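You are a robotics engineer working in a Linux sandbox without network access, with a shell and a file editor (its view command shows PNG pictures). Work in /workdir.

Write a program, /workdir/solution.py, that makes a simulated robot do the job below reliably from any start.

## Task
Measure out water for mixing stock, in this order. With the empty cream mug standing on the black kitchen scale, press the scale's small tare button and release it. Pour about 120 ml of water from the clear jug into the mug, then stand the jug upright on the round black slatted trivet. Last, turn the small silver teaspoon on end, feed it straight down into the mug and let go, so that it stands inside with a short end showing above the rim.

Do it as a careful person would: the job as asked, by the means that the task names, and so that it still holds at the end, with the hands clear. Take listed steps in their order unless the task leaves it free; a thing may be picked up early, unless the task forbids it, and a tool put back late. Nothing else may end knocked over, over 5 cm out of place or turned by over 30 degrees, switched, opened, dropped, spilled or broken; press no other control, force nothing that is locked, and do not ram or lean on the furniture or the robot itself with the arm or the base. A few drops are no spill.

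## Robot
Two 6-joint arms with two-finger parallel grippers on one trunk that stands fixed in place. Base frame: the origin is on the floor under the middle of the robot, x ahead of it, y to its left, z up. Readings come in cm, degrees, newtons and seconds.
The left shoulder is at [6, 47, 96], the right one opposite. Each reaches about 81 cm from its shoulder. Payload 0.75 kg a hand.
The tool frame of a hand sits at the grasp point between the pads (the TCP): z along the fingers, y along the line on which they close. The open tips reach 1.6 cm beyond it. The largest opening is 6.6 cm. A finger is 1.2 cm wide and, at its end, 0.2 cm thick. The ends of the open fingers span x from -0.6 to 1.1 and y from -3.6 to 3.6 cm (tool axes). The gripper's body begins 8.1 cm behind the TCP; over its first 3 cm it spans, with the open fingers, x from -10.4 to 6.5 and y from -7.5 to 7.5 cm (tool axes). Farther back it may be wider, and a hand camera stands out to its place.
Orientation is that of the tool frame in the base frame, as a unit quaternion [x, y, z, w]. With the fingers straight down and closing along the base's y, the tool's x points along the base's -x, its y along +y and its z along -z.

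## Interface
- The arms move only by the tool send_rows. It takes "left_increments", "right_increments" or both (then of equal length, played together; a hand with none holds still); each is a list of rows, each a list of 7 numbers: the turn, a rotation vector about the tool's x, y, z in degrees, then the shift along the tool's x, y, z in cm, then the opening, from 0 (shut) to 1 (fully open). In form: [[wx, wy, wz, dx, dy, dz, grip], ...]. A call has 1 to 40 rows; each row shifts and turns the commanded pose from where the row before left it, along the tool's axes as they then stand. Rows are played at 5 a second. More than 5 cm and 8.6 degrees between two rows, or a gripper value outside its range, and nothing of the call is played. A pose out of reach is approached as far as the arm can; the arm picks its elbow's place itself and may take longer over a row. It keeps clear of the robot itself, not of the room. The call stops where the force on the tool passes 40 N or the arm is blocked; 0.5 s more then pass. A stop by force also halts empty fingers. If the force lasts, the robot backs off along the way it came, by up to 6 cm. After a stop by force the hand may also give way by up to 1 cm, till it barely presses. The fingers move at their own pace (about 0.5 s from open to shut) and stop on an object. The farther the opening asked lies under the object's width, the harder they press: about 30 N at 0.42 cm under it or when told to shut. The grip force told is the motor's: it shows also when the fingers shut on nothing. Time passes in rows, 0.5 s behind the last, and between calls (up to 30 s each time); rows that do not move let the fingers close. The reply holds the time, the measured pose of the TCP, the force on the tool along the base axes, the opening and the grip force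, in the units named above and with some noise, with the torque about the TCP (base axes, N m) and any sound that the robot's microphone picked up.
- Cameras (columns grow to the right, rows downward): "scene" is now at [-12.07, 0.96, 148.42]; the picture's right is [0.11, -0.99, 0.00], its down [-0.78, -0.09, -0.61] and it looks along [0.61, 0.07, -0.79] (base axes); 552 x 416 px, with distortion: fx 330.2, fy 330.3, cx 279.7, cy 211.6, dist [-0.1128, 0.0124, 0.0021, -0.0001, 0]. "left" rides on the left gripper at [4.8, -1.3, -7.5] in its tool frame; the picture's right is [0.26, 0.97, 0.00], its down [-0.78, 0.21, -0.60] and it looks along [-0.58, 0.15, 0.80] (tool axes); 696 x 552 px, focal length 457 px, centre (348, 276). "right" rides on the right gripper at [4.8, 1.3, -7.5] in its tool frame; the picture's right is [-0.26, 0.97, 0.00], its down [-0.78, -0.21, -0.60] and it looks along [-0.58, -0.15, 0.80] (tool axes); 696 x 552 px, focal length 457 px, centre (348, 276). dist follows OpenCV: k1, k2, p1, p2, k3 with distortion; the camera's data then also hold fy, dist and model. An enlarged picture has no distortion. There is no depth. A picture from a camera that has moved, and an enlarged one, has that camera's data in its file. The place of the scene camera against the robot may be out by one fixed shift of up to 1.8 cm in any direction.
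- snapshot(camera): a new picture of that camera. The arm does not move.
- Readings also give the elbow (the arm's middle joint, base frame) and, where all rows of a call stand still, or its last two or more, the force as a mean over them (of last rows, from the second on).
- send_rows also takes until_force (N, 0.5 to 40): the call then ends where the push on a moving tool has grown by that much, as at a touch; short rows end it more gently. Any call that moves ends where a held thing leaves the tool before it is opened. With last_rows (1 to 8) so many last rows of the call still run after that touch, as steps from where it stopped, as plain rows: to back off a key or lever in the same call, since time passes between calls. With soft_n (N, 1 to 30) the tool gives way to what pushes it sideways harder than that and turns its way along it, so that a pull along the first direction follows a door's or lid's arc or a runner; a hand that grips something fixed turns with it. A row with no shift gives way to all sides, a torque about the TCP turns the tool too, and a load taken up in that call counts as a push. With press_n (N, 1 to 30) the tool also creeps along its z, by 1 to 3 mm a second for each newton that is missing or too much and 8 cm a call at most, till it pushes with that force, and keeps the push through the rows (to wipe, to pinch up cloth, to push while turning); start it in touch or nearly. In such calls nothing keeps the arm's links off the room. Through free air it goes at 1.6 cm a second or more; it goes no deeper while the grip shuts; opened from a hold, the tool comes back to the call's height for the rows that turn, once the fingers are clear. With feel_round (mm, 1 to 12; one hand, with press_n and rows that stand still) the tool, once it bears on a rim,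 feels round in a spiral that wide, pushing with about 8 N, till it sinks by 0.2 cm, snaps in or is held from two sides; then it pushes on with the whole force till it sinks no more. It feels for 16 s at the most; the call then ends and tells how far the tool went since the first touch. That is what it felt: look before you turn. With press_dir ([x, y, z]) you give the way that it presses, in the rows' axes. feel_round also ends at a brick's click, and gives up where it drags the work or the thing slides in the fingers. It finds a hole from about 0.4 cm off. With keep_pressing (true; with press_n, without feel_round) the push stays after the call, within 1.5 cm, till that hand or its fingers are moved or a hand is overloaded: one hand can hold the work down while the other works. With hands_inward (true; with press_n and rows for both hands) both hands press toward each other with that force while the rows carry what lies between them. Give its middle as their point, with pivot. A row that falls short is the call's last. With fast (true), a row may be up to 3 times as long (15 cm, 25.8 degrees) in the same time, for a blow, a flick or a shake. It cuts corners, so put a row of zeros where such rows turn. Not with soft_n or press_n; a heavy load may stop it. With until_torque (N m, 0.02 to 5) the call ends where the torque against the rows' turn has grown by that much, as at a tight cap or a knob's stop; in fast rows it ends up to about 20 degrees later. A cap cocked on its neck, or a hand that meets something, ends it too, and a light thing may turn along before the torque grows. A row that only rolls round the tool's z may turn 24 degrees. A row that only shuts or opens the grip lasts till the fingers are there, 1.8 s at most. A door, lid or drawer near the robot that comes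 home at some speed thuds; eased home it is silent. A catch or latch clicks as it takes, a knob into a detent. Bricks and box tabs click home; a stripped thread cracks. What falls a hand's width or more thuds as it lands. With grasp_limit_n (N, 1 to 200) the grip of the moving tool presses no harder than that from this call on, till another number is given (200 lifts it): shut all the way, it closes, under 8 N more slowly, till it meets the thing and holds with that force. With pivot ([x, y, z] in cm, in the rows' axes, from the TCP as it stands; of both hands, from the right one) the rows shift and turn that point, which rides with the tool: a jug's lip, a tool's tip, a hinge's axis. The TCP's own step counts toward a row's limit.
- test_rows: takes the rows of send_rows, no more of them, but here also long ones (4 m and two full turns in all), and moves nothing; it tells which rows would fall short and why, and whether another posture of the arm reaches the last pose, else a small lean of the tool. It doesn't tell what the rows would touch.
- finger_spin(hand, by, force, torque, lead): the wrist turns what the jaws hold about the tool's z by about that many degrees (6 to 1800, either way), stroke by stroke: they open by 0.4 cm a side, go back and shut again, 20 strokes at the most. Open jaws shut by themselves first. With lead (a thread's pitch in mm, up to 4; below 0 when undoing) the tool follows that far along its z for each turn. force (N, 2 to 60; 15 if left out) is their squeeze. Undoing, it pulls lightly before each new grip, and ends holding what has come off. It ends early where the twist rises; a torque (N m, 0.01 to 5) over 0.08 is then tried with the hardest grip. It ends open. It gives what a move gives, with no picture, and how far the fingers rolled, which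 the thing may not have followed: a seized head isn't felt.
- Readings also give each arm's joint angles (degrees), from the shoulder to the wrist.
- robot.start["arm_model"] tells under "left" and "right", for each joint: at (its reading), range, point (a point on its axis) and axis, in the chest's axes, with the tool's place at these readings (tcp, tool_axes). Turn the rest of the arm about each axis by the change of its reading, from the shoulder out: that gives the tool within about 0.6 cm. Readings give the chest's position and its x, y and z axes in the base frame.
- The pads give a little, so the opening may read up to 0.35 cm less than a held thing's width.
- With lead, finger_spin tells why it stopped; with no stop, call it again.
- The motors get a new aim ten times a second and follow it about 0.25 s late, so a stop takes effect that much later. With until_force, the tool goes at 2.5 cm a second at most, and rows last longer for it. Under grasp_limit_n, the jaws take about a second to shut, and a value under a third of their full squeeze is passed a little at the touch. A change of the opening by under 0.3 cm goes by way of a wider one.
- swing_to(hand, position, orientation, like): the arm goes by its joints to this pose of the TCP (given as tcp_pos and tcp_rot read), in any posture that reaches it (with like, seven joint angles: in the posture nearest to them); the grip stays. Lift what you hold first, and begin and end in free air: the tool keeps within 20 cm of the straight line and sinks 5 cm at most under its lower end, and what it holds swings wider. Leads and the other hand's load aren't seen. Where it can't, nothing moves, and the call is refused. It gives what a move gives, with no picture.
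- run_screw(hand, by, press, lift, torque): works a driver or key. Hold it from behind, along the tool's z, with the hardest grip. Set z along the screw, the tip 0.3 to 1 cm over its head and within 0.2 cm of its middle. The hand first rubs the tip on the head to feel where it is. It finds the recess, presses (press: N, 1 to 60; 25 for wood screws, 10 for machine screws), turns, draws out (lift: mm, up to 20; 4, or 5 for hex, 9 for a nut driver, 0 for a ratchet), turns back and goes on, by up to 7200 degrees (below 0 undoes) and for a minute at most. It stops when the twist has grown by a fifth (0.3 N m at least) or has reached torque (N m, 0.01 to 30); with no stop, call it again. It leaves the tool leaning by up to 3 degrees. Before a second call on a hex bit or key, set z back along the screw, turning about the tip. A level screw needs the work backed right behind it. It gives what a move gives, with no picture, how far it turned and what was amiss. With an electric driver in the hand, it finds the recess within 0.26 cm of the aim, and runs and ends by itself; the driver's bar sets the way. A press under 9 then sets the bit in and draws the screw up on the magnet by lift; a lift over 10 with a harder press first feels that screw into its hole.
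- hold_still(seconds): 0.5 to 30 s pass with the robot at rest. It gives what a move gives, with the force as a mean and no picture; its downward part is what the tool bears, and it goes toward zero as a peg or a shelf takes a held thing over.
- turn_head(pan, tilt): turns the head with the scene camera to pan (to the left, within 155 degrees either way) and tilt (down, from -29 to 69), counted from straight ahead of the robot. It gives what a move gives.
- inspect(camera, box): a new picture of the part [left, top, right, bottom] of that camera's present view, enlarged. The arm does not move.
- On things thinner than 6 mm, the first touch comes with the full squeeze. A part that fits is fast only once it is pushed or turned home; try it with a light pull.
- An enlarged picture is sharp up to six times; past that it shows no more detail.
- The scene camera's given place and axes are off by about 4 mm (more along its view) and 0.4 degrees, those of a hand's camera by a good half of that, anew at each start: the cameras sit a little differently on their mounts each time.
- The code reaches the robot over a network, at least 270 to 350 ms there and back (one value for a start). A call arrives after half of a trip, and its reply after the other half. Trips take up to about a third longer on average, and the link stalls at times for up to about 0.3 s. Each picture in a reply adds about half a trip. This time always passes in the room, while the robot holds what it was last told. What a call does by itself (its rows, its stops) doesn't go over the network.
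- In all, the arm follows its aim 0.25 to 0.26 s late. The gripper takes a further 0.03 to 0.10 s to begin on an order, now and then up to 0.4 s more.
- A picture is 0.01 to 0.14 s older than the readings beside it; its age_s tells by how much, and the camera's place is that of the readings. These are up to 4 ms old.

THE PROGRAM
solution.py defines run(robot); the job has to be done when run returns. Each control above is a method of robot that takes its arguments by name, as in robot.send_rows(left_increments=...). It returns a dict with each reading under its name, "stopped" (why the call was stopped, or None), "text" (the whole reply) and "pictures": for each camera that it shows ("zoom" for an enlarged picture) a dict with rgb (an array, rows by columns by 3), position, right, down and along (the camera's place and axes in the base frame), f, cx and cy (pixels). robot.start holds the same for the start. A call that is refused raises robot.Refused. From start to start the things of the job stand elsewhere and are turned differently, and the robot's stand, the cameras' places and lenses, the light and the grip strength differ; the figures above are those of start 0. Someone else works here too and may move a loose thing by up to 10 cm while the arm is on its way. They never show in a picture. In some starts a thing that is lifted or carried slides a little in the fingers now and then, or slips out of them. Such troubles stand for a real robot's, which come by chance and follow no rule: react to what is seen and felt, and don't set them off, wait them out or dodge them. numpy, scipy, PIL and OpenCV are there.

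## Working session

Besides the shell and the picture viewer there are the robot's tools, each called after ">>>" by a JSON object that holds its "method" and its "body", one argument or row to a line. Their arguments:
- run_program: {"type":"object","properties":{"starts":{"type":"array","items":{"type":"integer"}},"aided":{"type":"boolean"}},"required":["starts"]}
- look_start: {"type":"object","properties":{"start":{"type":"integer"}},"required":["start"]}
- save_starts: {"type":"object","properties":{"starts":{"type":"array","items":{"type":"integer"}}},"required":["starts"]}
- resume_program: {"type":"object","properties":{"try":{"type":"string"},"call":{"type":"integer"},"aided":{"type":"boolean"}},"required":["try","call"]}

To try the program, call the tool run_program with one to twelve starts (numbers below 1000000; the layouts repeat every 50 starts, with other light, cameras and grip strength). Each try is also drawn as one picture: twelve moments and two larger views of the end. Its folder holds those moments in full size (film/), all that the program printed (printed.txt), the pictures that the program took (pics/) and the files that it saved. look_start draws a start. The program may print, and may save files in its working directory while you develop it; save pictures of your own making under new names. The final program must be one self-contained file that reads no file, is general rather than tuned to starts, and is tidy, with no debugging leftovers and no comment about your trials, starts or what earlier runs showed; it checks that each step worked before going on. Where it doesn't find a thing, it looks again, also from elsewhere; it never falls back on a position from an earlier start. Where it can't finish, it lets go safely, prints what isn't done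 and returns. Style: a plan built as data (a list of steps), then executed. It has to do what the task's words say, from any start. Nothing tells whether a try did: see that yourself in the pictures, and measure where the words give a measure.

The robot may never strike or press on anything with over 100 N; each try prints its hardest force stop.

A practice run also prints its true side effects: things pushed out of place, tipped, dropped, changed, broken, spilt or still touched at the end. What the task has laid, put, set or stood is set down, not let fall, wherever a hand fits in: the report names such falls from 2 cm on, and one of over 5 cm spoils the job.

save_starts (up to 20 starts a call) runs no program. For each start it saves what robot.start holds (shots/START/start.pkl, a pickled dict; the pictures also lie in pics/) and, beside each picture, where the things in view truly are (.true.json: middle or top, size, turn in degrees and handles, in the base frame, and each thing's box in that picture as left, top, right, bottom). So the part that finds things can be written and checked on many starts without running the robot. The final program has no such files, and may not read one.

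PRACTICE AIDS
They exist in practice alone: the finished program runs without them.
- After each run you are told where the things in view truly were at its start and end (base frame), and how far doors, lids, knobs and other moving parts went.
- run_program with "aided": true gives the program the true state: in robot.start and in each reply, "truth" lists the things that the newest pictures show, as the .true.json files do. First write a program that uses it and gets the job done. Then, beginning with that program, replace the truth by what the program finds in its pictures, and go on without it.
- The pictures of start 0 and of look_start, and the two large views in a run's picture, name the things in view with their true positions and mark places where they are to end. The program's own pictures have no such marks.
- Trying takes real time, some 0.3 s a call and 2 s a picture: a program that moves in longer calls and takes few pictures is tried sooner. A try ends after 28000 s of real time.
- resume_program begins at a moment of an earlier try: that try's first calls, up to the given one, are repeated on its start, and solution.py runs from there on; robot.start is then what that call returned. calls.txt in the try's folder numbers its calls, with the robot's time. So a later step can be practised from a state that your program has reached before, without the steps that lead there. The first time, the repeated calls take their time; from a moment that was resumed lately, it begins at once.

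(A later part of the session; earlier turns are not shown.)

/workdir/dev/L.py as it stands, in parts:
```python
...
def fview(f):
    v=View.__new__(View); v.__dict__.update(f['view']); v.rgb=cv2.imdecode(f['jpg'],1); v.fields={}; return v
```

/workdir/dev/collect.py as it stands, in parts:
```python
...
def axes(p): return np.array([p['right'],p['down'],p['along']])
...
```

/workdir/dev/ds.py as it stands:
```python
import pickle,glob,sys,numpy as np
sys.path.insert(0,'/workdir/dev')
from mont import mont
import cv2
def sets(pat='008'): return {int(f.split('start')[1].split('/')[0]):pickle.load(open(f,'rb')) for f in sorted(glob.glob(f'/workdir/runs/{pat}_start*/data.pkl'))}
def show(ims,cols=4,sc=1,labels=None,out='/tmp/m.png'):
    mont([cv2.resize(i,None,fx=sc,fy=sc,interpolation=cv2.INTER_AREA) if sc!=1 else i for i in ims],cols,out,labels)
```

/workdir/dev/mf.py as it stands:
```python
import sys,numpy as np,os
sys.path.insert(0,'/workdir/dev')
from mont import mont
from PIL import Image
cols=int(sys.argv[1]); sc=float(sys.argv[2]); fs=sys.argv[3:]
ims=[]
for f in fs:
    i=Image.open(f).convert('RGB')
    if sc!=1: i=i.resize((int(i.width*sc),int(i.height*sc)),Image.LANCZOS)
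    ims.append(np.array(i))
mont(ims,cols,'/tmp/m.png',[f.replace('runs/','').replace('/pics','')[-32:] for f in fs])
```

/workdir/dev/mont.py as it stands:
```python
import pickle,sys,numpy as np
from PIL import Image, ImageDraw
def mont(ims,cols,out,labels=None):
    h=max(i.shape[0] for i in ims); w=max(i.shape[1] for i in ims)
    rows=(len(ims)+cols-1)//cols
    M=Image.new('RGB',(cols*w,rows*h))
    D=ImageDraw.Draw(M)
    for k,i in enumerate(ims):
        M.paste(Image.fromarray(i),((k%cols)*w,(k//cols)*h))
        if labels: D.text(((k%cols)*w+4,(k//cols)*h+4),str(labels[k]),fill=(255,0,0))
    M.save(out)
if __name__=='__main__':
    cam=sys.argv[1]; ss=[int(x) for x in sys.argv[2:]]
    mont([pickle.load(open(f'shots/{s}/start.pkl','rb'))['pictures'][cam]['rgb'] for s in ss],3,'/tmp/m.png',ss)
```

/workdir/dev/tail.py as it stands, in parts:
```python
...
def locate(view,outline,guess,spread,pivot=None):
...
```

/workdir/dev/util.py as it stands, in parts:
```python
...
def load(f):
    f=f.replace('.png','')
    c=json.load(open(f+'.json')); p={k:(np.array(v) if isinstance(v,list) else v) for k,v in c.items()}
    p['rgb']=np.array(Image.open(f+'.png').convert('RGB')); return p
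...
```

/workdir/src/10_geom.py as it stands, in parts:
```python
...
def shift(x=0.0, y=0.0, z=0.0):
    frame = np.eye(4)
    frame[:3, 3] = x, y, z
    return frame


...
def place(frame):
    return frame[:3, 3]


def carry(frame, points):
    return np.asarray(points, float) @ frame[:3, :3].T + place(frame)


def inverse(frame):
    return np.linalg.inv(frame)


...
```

```bash
cd /workdir; grep -A30 "=== pick up the teaspoon" runs/012_start3/log.txt | sed 's/ q \[.*\]//' | cut -c1-230 | head -24; echo;  grep -A50 "=== pick up the teaspoon" runs/013_start15/log.txt | sed 's/ q \[.*\]//' | cut -c1-230 | head -50
```

```text
[143 191.1] === pick up the teaspoon
[144 191.1] fit#35 panel m=0.73 at [39.1  0.8 85. ] yaw -0 lean 0 moved [ 0.  0. -0.] [0. 0. 0.]  | kitchen scale:[39.0, 1.2, 85.9] yaw -90.0 tilt 0 z [85.0, 86.8]
[145 191.1] fit#36 mug m=0.53 at [40.9  0.8 86.8] yaw -0 lean 0 moved [-0.  0.  0.] [0. 0. 0.]  | mug:[40.8, -0.6, 91.5] yaw -90.0 tilt 0 z [86.8, 96.3]
[149 195.5] fit#37 spoon m=0.67 at [32.7 22.7 85. ] yaw -63 lean 0 moved [0.6 0.6 0. ] [ 0.   0.  -3.1] ctr [32.7 22.7 85.7] | teaspoon:[32.6, 23.1, 85.7] yaw -64.0 tilt 0 z [85.0, 86.4]
[150 202.7]   left rows 20 pos [30.79, 26.81, 95.07] F [1.6, -1.8, 7.1] w 4.49  
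[151 203.7]   left rows 1 pos [30.62, 26.87, 94.54] F [1.7, -1.1, 7.0] w 4.49  
[152 203.7] fit#38 spoon m=0.55 at [33.2 23.1 84.8] yaw -67 lean 0 moved [ 0.9  0.5 -0.2] [-0.4  0.2 -4.4] ctr [33.2 23.1 85.5] | teaspoon:[32.6, 23.1, 85.7] yaw -64.0 tilt 0 z [85.0, 86.4]
[153 206.6]   left rows 6 pos [31.2, 27.42, 89.29] F [1.1, -2.6, 7.9] w 4.49  
[154 207.7]   left rows 1 pos [31.19, 27.64, 89.05] F [-10.2, 6.0, -1.2] w 4.49  
[155 208.7]   left rows 1 pos [31.41, 27.52, 89.24] F [-10.3, 8.4, -1.5] w 4.49  
[156 208.7] fit#39 spoon m=0.64 at [32.8 22.9 84.6] yaw -68 lean 1 moved [-0.4 -0.2 -0.2] [-0.   0.1 -0.9] ctr [32.8 22.9 85.3] | teaspoon:[32.6, 23.1, 85.7] yaw -64.0 tilt 0 z [85.0, 86.4]
[157 210.8]   left rows 2 pos [31.62, 26.73, 87.98] F [2.0, -1.0, 7.4] w 2.6  
[158 211.8]   left rows 1 pos [31.0, 27.25, 87.25] F [2.0, -2.9, 5.3] w 2.6  
[159 216.7]   left rows 20 pos [31.04, 27.32, 86.59] F [-2.4, 1.1, 10.3] w 2.56  
[160 218.3]   left rows 3 pos [31.13, 27.38, 86.55] F [2.7, -1.3, 10.2] w 0.8  
[161 220.8]   left rows 8 pos [30.51, 27.8, 90.02] F [-1.2, -0.1, -10.6] w 0.78  
[161 220.8] === stand the teaspoon in the mug
[162 220.8] weigh 119
[163 222.6]   left rows 40 pos [30.79, 27.63, 90.87] F [2.2, -1.9, 6.4] w 0.0 stopped in row 2 (left hand): the held thing left the tool; the commanded pose is now the measured one 
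[163 222.6] TROUBLE the left arm was stopped: stopped in row 2 (left hand): the held thing left the tool; the commanded pose is now the measured one
[164 224.2]   left rows 3 pos [30.75, 27.64, 90.8] F [-0.1, 0.4, 5.2] w 3.51  
[165 226.7]   left rows 8 pos [30.9, 27.55, 100.89] F [0.2, -0.3, -9.3] w 3.51  
[166 230.5]   left rows 15 pos [27.91, 45.28, 116.76] F [0.9, -2.0, -9.8] w 3.51  
[166 230.5] === pick up the teaspoon

[149 203.2] === pick up the teaspoon
[150 203.2] fit#39 panel m=0.70 at [39.6 12.4 85. ] yaw -0 lean 0 moved [-0. -0.  0.] [ 0.  0. -0.]  | kitchen scale:[39.0, 12.7, 85.9] yaw -90.0 tilt 0 z [85.0, 86.8]
[151 203.2] fit#40 mug m=0.42 at [41.4 12.4 86.8] yaw -0 lean 0 moved [0. 0. 0.] [0. 0. 0.]  | mug:[40.8, 10.9, 91.5] yaw -90.0 tilt 0 z [86.8, 96.3]
[155 208.8] fit#41 spoon m=0.63 at [33.3 41.  85. ] yaw -69 lean 0 moved [0.4 0.7 0. ] [ 0.   0.  -1.2] ctr [33.3 41.  85.7] | teaspoon:[32.6, 41.4, 85.7] yaw -69.0 tilt 0 z [85.0, 86.4]
[156 215.4]   left rows 15 pos [31.63, 45.83, 95.08] F [-0.4, 0.5, 6.2] w 4.49  
[157 216.4]   left rows 1 pos [31.52, 45.77, 94.5] F [1.1, 1.3, 6.0] w 4.49  
[158 216.4] fit#42 spoon m=0.63 at [32.4 41.9 84.5] yaw -72 lean 1 moved [-0.7  1.  -0.4] [-0.4  0.6 -2.9] ctr [32.4 41.9 85.2] | teaspoon:[32.6, 41.4, 85.7] yaw -69.0 tilt 0 z [85.0, 86.4]
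[159 219.4]   left rows 6 pos [30.8, 46.64, 89.18] F [-0.4, -1.8, 6.8] w 4.49  
[160 219.4] fit#43 spoon m=0.70 at [32.2 41.5 84.6] yaw -72 lean 1 moved [-0.1 -0.4  0. ] [-0.2 -0.1 -0.9] ctr [32.3 41.5 85.3] | teaspoon:[32.6, 41.4, 85.7] yaw -69.0 tilt 0 z [85.0, 86.4]
[161 221.5]   left rows 2 pos [30.69, 46.51, 87.47] F [0.6, 2.2, 6.5] w 2.79  
[162 226.4]   left rows 20 pos [30.67, 46.48, 86.68] F [-5.2, 0.0, 7.5] w 2.77  
[163 228.0]   left rows 3 pos [30.7, 46.48, 86.66] F [1.4, 1.8, 9.3] w 0.81  
[164 230.5]   left rows 8 pos [30.27, 46.48, 90.67] F [2.0, -1.1, -10.4] w 0.0  
[164 230.5] TROUBLE the fingers missed the teaspoon
[165 232.1]   left rows 3 pos [30.31, 46.51, 90.83] F [-0.3, -1.2, -7.5] w 3.5  
[166 234.6]   left rows 8 pos [30.73, 46.5, 102.07] F [2.6, -1.1, -8.0] w 3.5  
[167 238.3]   left rows 14 pos [28.03, 45.02, 117.12] F [1.7, 0.8, -7.3] w 3.5  
[167 238.3] === pick up the teaspoon
[168 238.3] fit#44 panel m=0.70 at [39.6 12.4 85. ] yaw -0 lean 0 moved [-0. -0.  0.] [0. 0. 0.]  | kitchen scale:[39.0, 12.7, 85.9] yaw -90.0 tilt 0 z [85.0, 86.8]
[169 238.3] fit#45 mug m=0.45 at [41.4 12.4 86.8] yaw -0 lean 0 moved [-0.  0.  0.] [0. 0. 0.]  | mug:[40.8, 10.9, 91.5] yaw -90.0 tilt 0 z [86.8, 96.3]
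[170 238.3] fit#46 spoon m=0.60 at [32.3 41.  85. ] yaw -68 lean 0 moved [-1.1  0.   0. ] [0.  0.  0.3] ctr [32.3 41.  85.7] | teaspoon:[31.5, 41.6, 85.7] yaw -67.0 tilt 18 z [84.6, 86.9]
[171 245.1]   left rows 16 pos [30.7, 45.7, 95.63] F [-0.6, -0.4, 5.9] w 4.51  
[172 246.4]   left rows 2 pos [30.37, 45.73, 94.49] F [0.5, 1.2, 6.2] w 4.51  
[173 246.4] fit#47 spoon m=0.61 at [31.2 42.  84.7] yaw -71 lean 1 moved [-0.8  1.1 -0.3] [ 0.8 -0.  -3.1] ctr [31.2 42.  85.4] | teaspoon:[31.5, 41.6, 85.7] yaw -67.0 tilt 18 z [84.6, 86.9]
[174 249.3]   left rows 6 pos [29.6, 46.78, 89.34] F [1.3, -2.2, 7.2] w 4.51  
[175 249.3] fit#48 spoon m=0.48 at [31.1 41.6 84.7] yaw -72 lean 1 moved [-0.1 -0.4 -0. ] [ 0.2 -0.2 -0.6] ctr [31.1 41.6 85.4] | teaspoon:[31.5, 41.6, 85.7] yaw -67.0 tilt 18 z [84.6, 86.9]
[175 249.3] TROUBLE the hand's camera does not show the thing where it was
[176 252.8]   left rows 8 pos [29.24, 46.83, 99.77] F [3.2, -1.9, -7.6] w 4.51  
[177 256.8]   left rows 15 pos [27.66, 45.16, 117.43] F [-2.3, 1.7, -8.8] w 4.51  
[177 256.8] === pick up the teaspoon
[178 256.8] fit#49 panel m=0.70 at [39.6 12.4 85. ] yaw -0 lean 0 moved [ 0.  0. -0.] [0. 0. 0.]  | kitchen scale:[39.0, 12.7, 85.9] yaw -90.0 tilt 0 z [85.0, 86.8]
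[179 256.8] fit#50 mug m=0.39 at [41.4 12.4 86.8] yaw -0 lean 0 moved [0.1 0.  0. ] [0. 0. 0.]  | mug:[40.8, 10.9, 91.5] yaw -90.0 tilt 0 z [86.8, 96.3]
[180 256.8] fit#51 spoon m=0.58 at [32.3 41.1 85. ] yaw -68 lean 0 moved [0. 0. 0.] [0.  0.  0.2] ctr [32.3 41.1 85.7] | teaspoon:[31.5, 41.6, 85.7] yaw -67.0 tilt 18 z [84.6, 86.9]
[181 263.6]   left rows 16 pos [30.65, 45.66, 95.22] F [-0.1, 0.2, 5.6] w 4.51  
[182 264.6]   left rows 1 pos [30.41, 45.8, 94.54] F [-0.3, -1.5, 7.1] w 4.51  
[183 264.6] fit#52 spoon m=0.60 at [31.2 42.  84.7] yaw -71 lean 1 moved [-0.8  1.  -0.3] [ 0.9  0.3 -3.3] ctr [31.2 42.  85.4] | teaspoon:[31.5, 41.6, 85.7] yaw -67.0 tilt 18 z [84.6, 86.9]
[184 267.4]   left rows 6 pos [29.6, 46.71, 89.42] F [0.5, -1.9, 6.9] w 4.51  
[185 267.4] fit#53 spoon m=0.51 at [31.1 41.7 84.7] yaw -72 lean 1 moved [-0.1 -0.3  0. ] [ 0.2 -0.3 -0.6] ctr [31.1 41.7 85.4] | teaspoon:[31.5, 41.6, 85.7] yaw -67.0 tilt 18 z [84.6, 86.9]
[186 269.5]   left rows 2 pos [29.44, 46.76, 87.51] F [1.1, 1.7, 6.1] w 2.79  
[187 270.6]   left rows 1 pos [29.46, 46.48, 87.39] F [2.4, 1.0, 5.6] w 2.79  
[188 275.4]   left rows 20 pos [29.57, 46.47, 86.66] F [-1.7, 1.1, 8.5] w 2.82  
[189 277.1]   left rows 3 pos [29.41, 46.42, 86.66] F [-7.1, 2.0, 4.4] w 0.79  
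[190 279.5]   left rows 8 pos [29.09, 46.41, 90.72] F [1.7, 1.9, -10.6] w 0.79  
[190 279.5] === stand the teaspoon in the mug
[191 288.4]   left rows 40 pos [39.04, 15.8, 116.71] F [-10.2, 5.7, -4.3] w 0.79  
[192 290.5]   left rows 6 pos [40.91, 13.73, 113.27] F [0.2, 0.0, 5.4] w 0.79  
[193 291.8]   left rows 2 pos [41.22, 13.58, 111.28] F [0.3, -1.7, 6.3] w 0.79  
[194 292.8]   left rows 1 pos [41.27, 13.78, 111.29] F [-0.7, -2.3, 4.3] w 0.79  
[195 292.8] fit#54 mug m=0.37 at [41.5 12.4 86.8] yaw -90 lean 0 moved [0.1 0.  0. ] [0. 0. 0.]  | mug:[40.8, 10.9, 91.5] yaw -90.0 tilt 0 z [86.8, 96.3]
[196 292.8] fit#55 spoon m=0.56 at [ 43.4  12.5 106.9] yaw -42 lean 93 moved [1.7 0.6 0.6] [-3.3  3.1 -2.9] ctr [ 43.3  13.2 106.8] | teaspoon:[42.7, 13.5, 107.2] yaw -101.0 tilt 96 z [100.2, 114.3]
```

```bash
cd /workdir; cat dev/L.py; nproc; cat > dev/false.py <<'E'
import sys,glob,pickle
exec(open('dev/L.py').read())
from multiprocessing import Pool
cv2.setNumThreads(1)
OUT={'jug':jug_outline,'spoon':spoon_outline,'panel':panel_outline,'mug':mug_outline,'trivet':trivet_outline}
def work(d):
    res=[]; rng=np.random.default_rng(1)
    for k,f in enumerate(pickle.load(open(d+'/fits.pkl','rb'))):
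        if f['nm'] not in OUT: continue
        v=fview(f); hand=v.size[0]==696 and abs(v.focal[0]-457)<30
        sp=np.asarray(f['spread'])
        if hand and sp[3]>0.9: kind=f['nm']+'_hand'+('_side' if f['nm']=='jug' and v.axes[2][2]>-0.6 and v.eye[2]<103 else '')
        elif f['nm']=='mug' and k<20: kind='mug'
        else: continue
        for _ in range(2):
            a=rng.uniform(0,6.28); r=rng.uniform(3,10)
            g=shift(r*np.cos(a),r*np.sin(a))@f['guess']; pv=None if f['pivot'] is None else f['pivot']+[r*np.cos(a),r*np.sin(a),0]
            fr,m=locate(v,OUT[f['nm']],g,f['spread'],pv)
            p=carry(inverse(f['guess']),place(f['guess']) if pv is None else f['pivot'])
            res.append((kind,d[5:],k,f['match'],r,m,np.linalg.norm(carry(fr,p)-carry(f['frame'],p))))
    return res
with Pool(4) as P: R=sum(P.map(work,sorted(glob.glob('runs/013_start*')+glob.glob('runs/012_start*'))),[])
pickle.dump(R,open('/tmp/false.pkl','wb'))
for kind in sorted({r[0] for r in R}):
    Q=[r for r in R if r[0]==kind]
    t=np.sort([r[3] for r in Q])[::2]; f=np.sort([r[5] for r in Q if r[6]>1.0])
    print(kind,len(Q),'true low',t[:6].round(2),'median',np.median(t).round(2),'| false',len(f),'top',f[-8:].round(2),'median',np.median(f).round(2))
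E
time python3 dev/false.py
```

```text
import glob,sys
sys.path.insert(0,'/workdir/dev')
for _f in sorted(glob.glob('/workdir/src/*.py')): exec(open(_f).read())
from ds import sets,show
import time,pickle,json
np.set_printoptions(precision=2, suppress=True, linewidth=170)
def draw(view,outline,frame,col=(255,0,0),im=None):
    im=view.rgb.copy() if im is None else im
    p,t=outline(carry(inverse(frame),view.eye))
    for u in view.project(carry(frame,p)): cv2.circle(im,(int(round(u[0]*8)),int(round(u[1]*8))),7,col,-1,cv2.LINE_AA,3)
    return im
def tjug(T): j=T['water jug']; return shift(*j['centre'][:2],j['foot_top_z'][0])@turn_z(j['yaw'])@shift(-1.65)
def tscale(T): return shift(*T['kitchen scale']['centre'][:2],85)
def tmug(T): m=T['mug']; return shift(*m['centre'][:2],86.8)@turn_z(m['yaw'])@shift(-1.85)
def ttriv(T): return shift(*T['trivet']['centre'][:2],85)
def tspoon(T): m=T['teaspoon']; return shift(*m['centre'][:2],85)@turn_z(m['yaw'])
class FakeCell:
    def __init__(s,readings): s.readings=readings
def mkview(e,cam='scene'):
    c=FakeCell(e['readings']); A={k:Arm(c,k) for k in('left','right')}
    if cam=='scene': return View(e['pic'],A['left'].hulls()+A['right'].hulls())
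    a=A[cam]; return View(e['pic'],[carry(a.tool,h) for h in finger_hulls(a.width)])
def masked(v): return (v.rgb*(0.6+0.4*v.open_part[...,None])+np.array([100,0,0])*(1-v.open_part[...,None])*0.9).clip(0,255).astype(np.uint8)
def fview(f):
    v=View.__new__(View); v.__dict__.update(f['view']); v.rgb=cv2.imdecode(f['jpg'],1); v.fields={}; return v
2
jug_hand 36 true low [0.52 0.68 0.69 0.69 0.69 0.7 ] median 0.73 | false 20 top [0.3  0.32 0.33 0.34 0.34 0.35 0.4  0.57] median 0.25
jug_hand_side 48 true low [0.49 0.55 0.56 0.57 0.58 0.58] median 0.65 | false 14 top [0.24 0.3  0.31 0.33 0.42 0.52 0.57 0.61] median 0.27
mug 202 true low [0.4  0.42 0.43 0.43 0.47 0.47] median 0.52 | false 106 top [0.17 0.17 0.2  0.22 0.23 0.24 0.24 0.24] median 0.11
panel_hand 50 true low [0.41 0.43 0.6  0.6  0.65 0.65] median 0.77 | false 25 top [0.25 0.28 0.32 0.33 0.34 0.36 0.53 0.54] median 0.21
spoon_hand 56 true low [0.55 0.56 0.57 0.59 0.59 0.6 ] median 0.63 | false 34 top [0.13 0.13 0.14 0.15 0.16 0.21 0.23 0.28] median 0.03
real	1m14.515s
user	2m20.311s
sys	0m4.252s
```

```bash
cd /workdir; python3 - <<'E'
import pickle,re,glob,collections,numpy as np
R=pickle.load(open('/tmp/false.pkl','rb'))
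for r in R:
    if r[6]>1 and r[5]>0.38: print(r[0],r[1],r[2],np.round(r[3:],2))
S=collections.defaultdict(list)
for d in glob.glob('runs/013_start*'):
    step=''; prev=None
    for l in open(d+'/log.txt'):
        if '===' in l: step=l.split('===')[1].strip()
        m=re.search(r'^\[ *(\d+).*fit#(\d+) (\w+) m=([\d.-]+)',l)
        if m: S[step,m[3]].append((float(m[4]),d[14:],m[2]))
for k,v in S.items(): print(k,len(v),sorted(v)[:5])
E
```

```text
panel_hand 012_start0 4 [0.73 5.96 0.53 3.89]
jug_hand 012_start0 9 [ 0.69  8.52  0.4  11.91]
jug_hand_side 012_start10 9 [0.62 6.17 0.52 2.2 ]
jug_hand_side 012_start8 9 [0.69 8.52 0.42 2.64]
jug_hand_side 012_start8 9 [0.69 6.17 0.57 1.66]
panel_hand 012_start9 4 [0.65 5.96 0.54 3.8 ]
jug_hand_side 012_start9 9 [0.67 6.17 0.61 1.09]
jug_hand 013_start22 9 [0.75 6.17 0.57 1.97]
('find the things', 'panel') 12 [(0.69, '11', '0'), (0.69, '21', '0'), (0.7, '13', '0'), (0.71, '15', '0'), (0.71, '16', '0')]
('find the things', 'mug') 12 [(0.47, '15', '1'), (0.49, '13', '1'), (0.49, '19', '1'), (0.5, '17', '1'), (0.51, '20', '1')]
('find the things', 'jug') 12 [(0.59, '16', '2'), (0.59, '20', '2'), (0.61, '11', '2'), (0.64, '12', '2'), (0.64, '13', '2')]
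('find the things', 'trivet') 12 [(0.55, '15', '3'), (0.62, '17', '3'), (0.66, '13', '3'), (0.66, '18', '3'), (0.67, '11', '3')]
('tare the scale', 'panel') 36 [(0.68, '13', '6'), (0.7, '11', '6'), (0.7, '12', '5'), (0.7, '15', '6'), (0.7, '21', '6')]
('tare the scale', 'mug') 12 [(0.4, '15', '7'), (0.48, '13', '7'), (0.49, '19', '7'), (0.5, '18', '7'), (0.5, '20', '7')]
("turn the jug's handle towards the hand", 'jug') 42 [(0.47, '11', '10'), (0.52, '11', '9'), (0.54, '19', '11'), (0.55, '16', '11'), (0.56, '13', '11')]
('lift the jug', 'jug') 48 [(0.49, '21', '9'), (0.51, '15', '13'), (0.52, '11', '13'), (0.54, '20', '10'), (0.56, '12', '12')]
('pour 120 ml into the mug', 'panel') 12 [(0.69, '13', '16'), (0.7, '15', '16'), (0.71, '16', '16'), (0.71, '18', '16'), (0.71, '21', '13')]
('pour 120 ml into the mug', 'mug') 60 [(0.43, '15', '17'), (0.47, '13', '17'), (0.47, '15', '18'), (0.48, '19', '17'), (0.49, '15', '24')]
('pour 120 ml into the mug', 'jug') 96 [(0.5, '21', '25'), (0.5, '21', '26'), (0.51, '15', '25'), (0.53, '15', '19'), (0.53, '15', '26')]
('stand the jug on the trivet', 'trivet') 39 [(0.44, '21', '27'), (0.46, '17', '30'), (0.47, '20', '27'), (0.48, '11', '30'), (0.48, '13', '30')]
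('stand the jug on the trivet', 'jug') 42 [(0.54, '5', '31'), (0.55, '16', '37'), (0.57, '16', '31'), (0.58, '11', '31'), (0.58, '16', '32')]
('pick up the teaspoon', 'panel') 15 [(0.68, '13', '36'), (0.7, '11', '36'), (0.7, '15', '39'), (0.7, '15', '44'), (0.7, '15', '49')]
('pick up the teaspoon', 'mug') 15 [(0.39, '15', '50'), (0.42, '15', '40'), (0.45, '15', '45'), (0.47, '19', '37'), (0.48, '5', '37')]
('pick up the teaspoon', 'spoon') 45 [(0.48, '15', '48'), (0.49, '19', '45'), (0.51, '15', '53'), (0.54, '18', '40'), (0.54, '19', '43')]
('stand the teaspoon in the mug', 'mug') 21 [(0.37, '15', '54'), (0.43, '15', '57'), (0.47, '5', '41'), (0.48, '18', '41'), (0.48, '19', '46')]
('stand the teaspoon in the mug', 'spoon') 42 [(0.1, '13', '46'), (0.16, '11', '46'), (0.16, '22', '46'), (0.17, '20', '43'), (0.19, '12', '43')]
```

```bash
cd /workdir; cat dev/ds.py | head -40; python3 dev/mf.py 3 0.6 runs/013_start21/fit027_trivet.jpg runs/013_start17/fit030_trivet.jpg runs/013_start15/fit054_mug.jpg runs/013_start11/fit010_jug.jpg runs/013_start21/fit009_jug.jpg runs/013_start15/fit048_spoon.jpg; python3 - <<'E'
import re,glob,collections,numpy as np
S=collections.defaultdict(list)
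for d in glob.glob('runs/01[23]_start*'):
    step=''
    for l in open(d+'/log.txt'):
        if '===' in l: step=l.split('===')[1].strip()
        m=re.search(r'fit#(\d+) (\w+) m=([\d.-]+).*moved \[([^\]]+)\]',l)
        if m: S[step,m[2]].append((round(float(np.linalg.norm([float(x) for x in m[4].split()])),1),d[5:],m[1]))
for k,v in S.items(): print(k,sorted(v)[::-1][:4])
E
```

```text
import pickle,glob,sys,numpy as np
sys.path.insert(0,'/workdir/dev')
from mont import mont
import cv2
def sets(pat='008'): return {int(f.split('start')[1].split('/')[0]):pickle.load(open(f,'rb')) for f in sorted(glob.glob(f'/workdir/runs/{pat}_start*/data.pkl'))}
def show(ims,cols=4,sc=1,labels=None,out='/tmp/m.png'):
    mont([cv2.resize(i,None,fx=sc,fy=sc,interpolation=cv2.INTER_AREA) if sc!=1 else i for i in ims],cols,out,labels)
('find the things', 'panel') [(2.8, '013_start5', '0'), (2.8, '012_start5', '0'), (2.7, '012_start1', '0'), (2.6, '012_start38', '0')]
('find the things', 'mug') [(0.1, '013_start22', '1'), (0.1, '013_start18', '1'), (0.1, '013_start17', '1'), (0.1, '012_start8', '1')]
('find the things', 'jug') [(0.1, '013_start5', '2'), (0.1, '013_start22', '2'), (0.1, '013_start21', '2'), (0.1, '013_start20', '2')]
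('find the things', 'trivet') [(1.8, '013_start21', '3'), (1.2, '013_start20', '3'), (1.0, '013_start12', '3'), (1.0, '012_start1', '3')]
('tare the scale', 'panel') [(2.2, '012_start0', '4'), (2.1, '012_start10', '4'), (1.7, '013_start19', '4'), (1.7, '012_start14', '9')]
('tare the scale', 'mug') [(0.3, '012_start38', '7'), (0.2, '013_start17', '7'), (0.1, '013_start5', '7'), (0.1, '013_start22', '7')]
("turn the jug's handle towards the hand", 'jug') [(1.3, '012_start6', '9'), (1.2, '013_start22', '9'), (1.2, '013_start15', '9'), (1.1, '013_start18', '9')]
('lift the jug', 'jug') [(3.1, '013_start21', '9'), (3.0, '013_start15', '12'), (2.7, '012_start10', '9'), (2.4, '013_start16', '12')]
('pour 120 ml into the mug', 'panel') [(0.0, '013_start5', '16'), (0.0, '013_start22', '16'), (0.0, '013_start21', '13'), (0.0, '013_start20', '13')]
('pour 120 ml into the mug', 'mug') [(0.3, '012_start38', '17'), (0.2, '013_start17', '17'), (0.2, '012_start1', '15'), (0.1, '013_start5', '18')]
('pour 120 ml into the mug', 'jug') [(2.3, '012_start5', '20'), (2.2, '013_start21', '17'), (1.9, '012_start5', '19'), (1.9, '012_start4', '20')]
('stand the jug on the trivet', 'trivet') [(4.4, '012_start0', '33'), (2.4, '012_start0', '45'), (1.7, '012_start0', '30'), (1.3, '012_start0', '32')]
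('stand the jug on the trivet', 'jug') [(2.6, '013_start21', '29'), (2.6, '013_start21', '28'), (2.5, '013_start15', '32'), (2.4, '013_start15', '31')]
('pick up the teaspoon', 'panel') [(0.1, '013_start12', '36'), (0.1, '012_start9', '32'), (0.1, '012_start5', '68'), (0.1, '012_start4', '70')]
('pick up the teaspoon', 'mug') [(0.3, '012_start38', '39'), (0.2, '013_start17', '37'), (0.1, '013_start5', '37'), (0.1, '013_start15', '50')]
('pick up the teaspoon', 'spoon') [(5.0, '012_start5', '146'), (4.4, '012_start4', '124'), (4.3, '012_start4', '106'), (3.8, '012_start4', '145')]
('stand the teaspoon in the mug', 'mug') [(0.2, '013_start15', '57'), (0.1, '013_start15', '54'), (0.1, '013_start11', '44'), (0.1, '012_start8', '39')]
('stand the teaspoon in the mug', 'spoon') [(3.4, '013_start19', '47'), (3.4, '013_start18', '43'), (3.2, '013_start19', '48'), (2.5, '013_start20', '40')]
('stand the teaspoon in the mug', 'display') [(0.1, '012_start8', '41'), (0.1, '012_start5', '44'), (0.1, '012_start5', '43'), (0.1, '012_start5', '42')]
```

View /tmp/m.png

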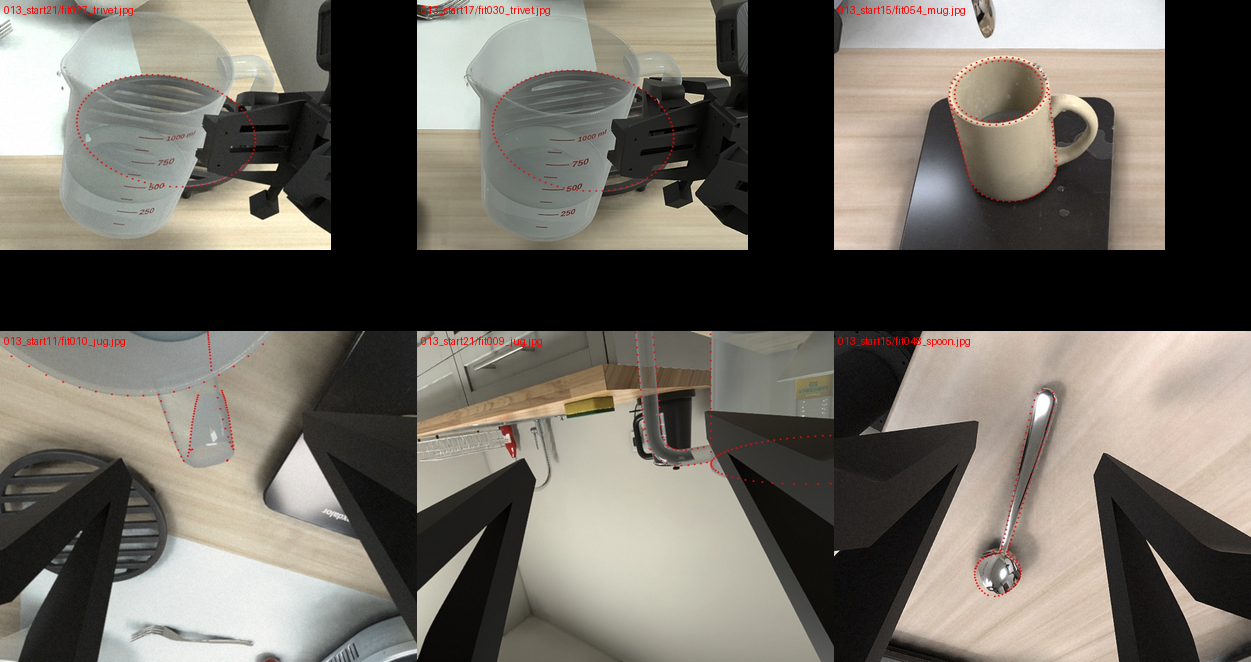

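```bash
cd /workdir; grep -A50 "=== stand the jug" runs/012_start0/log.txt | sed 's/ q \[.*\]//' | cut -c1-230 | head -42; python3 dev/mf.py 3 0.7 runs/012_start0/fit030_trivet.jpg runs/012_start0/fit032_trivet.jpg runs/012_start0/fit033_trivet.jpg runs/013_start19/fit033_trivet.jpg runs/013_start11/fit033_trivet.jpg runs/013_start12/fit033_trivet.jpg; grep -h "trivet m=" runs/013_start*/log.txt | awk '{print $0}' | sed 's/.*m=//' | cut -c1-5 | tr '\n' ' '
```

```text
[142 176.7] === stand the jug on the trivet
[143 176.7] fit#30 trivet m=0.32 at [ 51.6 -14.6  85. ] yaw -14 lean 0 moved [-1.1  1.3  0. ] [0. 0. 0.]  | trivet:[52.1, -15.5, 85.9] yaw 69.0 tilt 0 z [85.0, 86.8]
[146 178.6] fit#31 trivet m=0.32 at [ 51.5 -14.6  85. ] yaw -13 lean 0 moved [-0.5  0.4  0. ] [0. 0. 0.]  | trivet:[52.1, -15.5, 85.9] yaw 69.0 tilt 0 z [85.0, 86.8]
[147 178.6] fit#32 trivet m=0.40 at [ 64.1 -15.6  85. ] yaw -11 lean 0 moved [ 1.1 -0.6  0. ] [0. 0. 0.]  | trivet:[52.1, -15.5, 85.9] yaw 69.0 tilt 0 z [85.0, 86.8]
[148 178.6] fit#33 trivet m=0.32 at [ 51.4 -14.7  85. ] yaw -14 lean 0 moved [4.4 0.3 0. ] [0. 0. 0.]  | trivet:[52.1, -15.5, 85.9] yaw 69.0 tilt 0 z [85.0, 86.8]
[149 178.6] fit#34 trivet m=0.24 at [ 74.6 -28.7  85. ] yaw -18 lean 0 moved [ 0.6 -0.7  0. ] [0. 0. 0.]  | trivet:[52.1, -15.5, 85.9] yaw 69.0 tilt 0 z [85.0, 86.8]
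[150 178.6] fit#35 trivet m=0.23 at [70.1 39.8 85. ] yaw 25 lean 0 moved [0.1 0.8 0. ] [0. 0. 0.]  | trivet:[52.1, -15.5, 85.9] yaw 69.0 tilt 0 z [85.0, 86.8]
[153 184.0] fit#36 trivet m=0.38 at [ 63.4 -16.5  85. ] yaw -14 lean 0 moved [ 0.4 -0.5  0. ] [0. 0. 0.]  | trivet:[52.1, -15.5, 85.9] yaw 69.0 tilt 0 z [85.0, 86.8]
[154 184.0] fit#37 trivet m=0.36 at [ 51.1 -15.3  85. ] yaw -15 lean 0 moved [-0.9 -0.3  0. ] [0. 0. 0.]  | trivet:[52.1, -15.5, 85.9] yaw 69.0 tilt 0 z [85.0, 86.8]
[155 184.0] fit#38 trivet m=0.34 at [ 46.8 -15.2  85. ] yaw -16 lean 0 moved [-0.2 -0.2  0. ] [0. 0. 0.]  | trivet:[52.1, -15.5, 85.9] yaw 69.0 tilt 0 z [85.0, 86.8]
[156 184.0] fit#39 trivet m=0.22 at [70.1 39.7 85. ] yaw 24 lean 0 moved [0.1 0.7 0. ] [0. 0. 0.]  | trivet:[52.1, -15.5, 85.9] yaw 69.0 tilt 0 z [85.0, 86.8]
[157 184.0] fit#40 trivet m=0.26 at [ 74.7 -28.6  85. ] yaw -20 lean 0 moved [-0.3  0.4  0. ] [0. 0. 0.]  | trivet:[52.1, -15.5, 85.9] yaw 69.0 tilt 0 z [85.0, 86.8]
[160 189.6] fit#41 trivet m=0.31 at [ 51.4 -14.7  85. ] yaw -11 lean 0 moved [-0.6  0.3  0. ] [0. 0. 0.]  | trivet:[52.1, -15.5, 85.9] yaw 69.0 tilt 0 z [85.0, 86.8]
[161 189.6] fit#42 trivet m=0.42 at [ 64.9 -15.1  85. ] yaw -10 lean 0 moved [-0.1 -0.1  0. ] [0. 0. 0.]  | trivet:[52.1, -15.5, 85.9] yaw 69.0 tilt 0 z [85.0, 86.8]
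[162 196.8]   right rows 22 pos [64.22, -24.23, 101.74] F [-17.4, -9.6, -2.8] w 0.68  
[163 196.8] fit#43 jug m=0.67 at [ 65.  -15.6  91.8] yaw -96 lean 4 moved [ 0.  -1.1  0.5] [ 0.8  2.7 -1. ] ctr [ 64.7 -17.8  98.9] | water jug:[64.8, -17.3, 98.9] yaw -97.0 tilt 5 z [90.8, 107.0]
[163 196.8] fit#44 jug m=0.66 at [ 65.1 -15.6  91.8] yaw -97 lean 5 moved [-0.1 -1.2  0.4] [ 0.9  2.8 -2.2] ctr [ 64.7 -17.8  98.9] | water jug:[64.8, -17.3, 98.9] yaw -97.0 tilt 5 z [90.8, 107.0]
[164 196.8] fit#45 trivet m=0.06 at [ 64.8 -17.5  85. ] yaw -10 lean 0 moved [-0.1 -2.4  0. ] [0. 0. 0.]  | trivet:[52.1, -15.5, 85.9] yaw 69.0 tilt 0 z [85.0, 86.8]
[167 200.0] fit#46 trivet m=0.89 at [ 52.5 -15.8  85. ] yaw -14 lean 0 moved [0.5 0.2 0. ] [0. 0. 0.]  | trivet:[52.1, -15.5, 85.9] yaw 69.0 tilt 0 z [85.0, 86.8]
[168 204.2]   right rows 11 pos [52.63, -23.51, 98.86] F [15.0, 10.0, -11.8] w 0.68  
[169 204.2] fit#47 jug m=0.70 at [ 53.  -15.9  87.9] yaw -96 lean 2 moved [ 0.   0.1 -0.1] [-0.5 -0.6 -0.5] ctr [ 53.  -17.3  95.2] | water jug:[52.9, -16.9, 95.1] yaw -98.0 tilt 2 z [87.6, 102.6]
[169 204.2] fit#48 jug m=0.71 at [ 53.  -15.9  87.9] yaw -97 lean 2 moved [-0.1  0.1 -0.1] [-0.5 -0.6 -1.7] ctr [ 53.  -17.3  95.2] | water jug:[52.9, -16.9, 95.1] yaw -98.0 tilt 2 z [87.6, 102.6]
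[170 204.2] fit#49 trivet m=0.77 at [ 52.6 -15.8  85. ] yaw -14 lean 0 moved [0. 0. 0.] [0. 0. 0.]  | trivet:[52.1, -15.5, 85.9] yaw 69.0 tilt 0 z [85.0, 86.8]
[171 207.5]   right rows 2 pos [51.94, -23.81, 98.96] F [14.7, 11.9, -9.6] w 0.68  
[172 209.9]   right rows 7 pos [52.03, -23.69, 98.5] F [2.0, 1.2, 3.1] w 0.68  
[173 211.5]   right rows 3 pos [52.02, -23.68, 98.51] F [0.7, -0.9, 2.7] w 3.16  
[174 213.7]   right rows 7 pos [43.53, -22.8, 102.2] F [9.6, 10.8, -4.2] w 3.16  
[175 219.5]   right rows 25 pos [27.94, -45.38, 116.93] F [2.4, 1.3, -7.7] w 3.16  
[176 219.5] fit#50 jug m=0.68 at [ 54.8 -16.1  86.8] yaw -99 lean 0 moved [0.1 0.  0. ] [ 0.   0.  -0.8] ctr [ 54.5 -17.7  94. ] | water jug:[54.3, -17.3, 94.0] yaw -99.0 tilt 0 z [86.8, 101.3]
[176 219.5] === pick up the teaspoon
[177 219.5] fit#51 panel m=0.79 at [34.4 10.2 85. ] yaw -0 lean 0 moved [ 0.  0. -0.] [ 0.  0. -0.]  | kitchen scale:[34.0, 10.4, 85.9] yaw -90.0 tilt 0 z [85.0, 86.8]
[178 219.5] fit#52 mug m=0.47 at [36.1 10.2 86.8] yaw -0 lean 0 moved [-0.  0.  0.] [0. 0. 0.]  | mug:[35.8, 8.6, 91.5] yaw -90.0 tilt 0 z [86.8, 96.3]
[182 223.7] fit#53 spoon m=0.71 at [28.  38.7 85. ] yaw -69 lean 0 moved [0.3 0.6 0. ] [ 0.   0.  -1.8] ctr [28.  38.7 85.7] | teaspoon:[27.6, 39.0, 85.7] yaw -70.0 tilt 0 z [85.0, 86.4]
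[183 229.5]   left rows 14 pos [26.61, 43.17, 95.17] F [-1.1, 0.6, 6.3] w 4.52  
[184 230.5]   left rows 1 pos [26.3, 43.2, 94.36] F [0.6, 1.0, 6.7] w 4.52  
[185 231.5]   left rows 1 pos [26.24, 43.09, 94.33] F [-4.4, 2.8, -2.5] w 4.52  
[186 232.5]   left rows 1 pos [26.05, 43.12, 94.35] F [-5.5, -1.3, -4.9] w 4.52  
[187 232.5] fit#54 spoon m=0.66 at [27.3 39.7 84. ] yaw -72 lean 1 moved [-0.5  1.1 -0.9] [-0.7  1.1 -2.7] ctr [27.3 39.7 84.7] | teaspoon:[27.6, 39.0, 85.7] yaw -70.0 tilt 0 z [85.0, 86.4]
[188 235.2]   left rows 6 pos [26.19, 44.06, 89.21] F [-0.5, -1.1, 7.5] w 4.52  
[189 236.2]   left rows 1 pos [25.87, 44.27, 88.61] F [-0.2, 1.9, 6.8] w 4.52  
[190 236.2] fit#55 spoon m=0.60 at [27.4 39.3 84.1] yaw -73 lean 1 moved [ 0.2 -0.4  0.1] [-0.3 -0.1 -0.6] ctr [27.4 39.3 84.8] | teaspoon:[27.6, 39.0, 85.7] yaw -70.0 tilt 0 z [85.0, 86.4]
[191 238.2]   left rows 2 pos [25.93, 43.95, 86.96] F [0.6, 0.8, 8.3] w 2.64  
0.67  0.48  0.64  0.66  0.76  0.54  0.63  0.62  0.66  0.48  0.59  0.64  0.55  0.62  0.52  0.51  0.56  0.78  0.60  0.63  0.65  0.62  0.62  0.46  0.64  0.63  0.66  0.58  0.66  0.62  0.77  0.60  0.65  0.64  0.69  0.47  0.66  0.65  0.70  0.44  0.64  0.56  0.62  0.73  0.61  0.68  0.62  0.77  0.64  0.61  0.62  
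```

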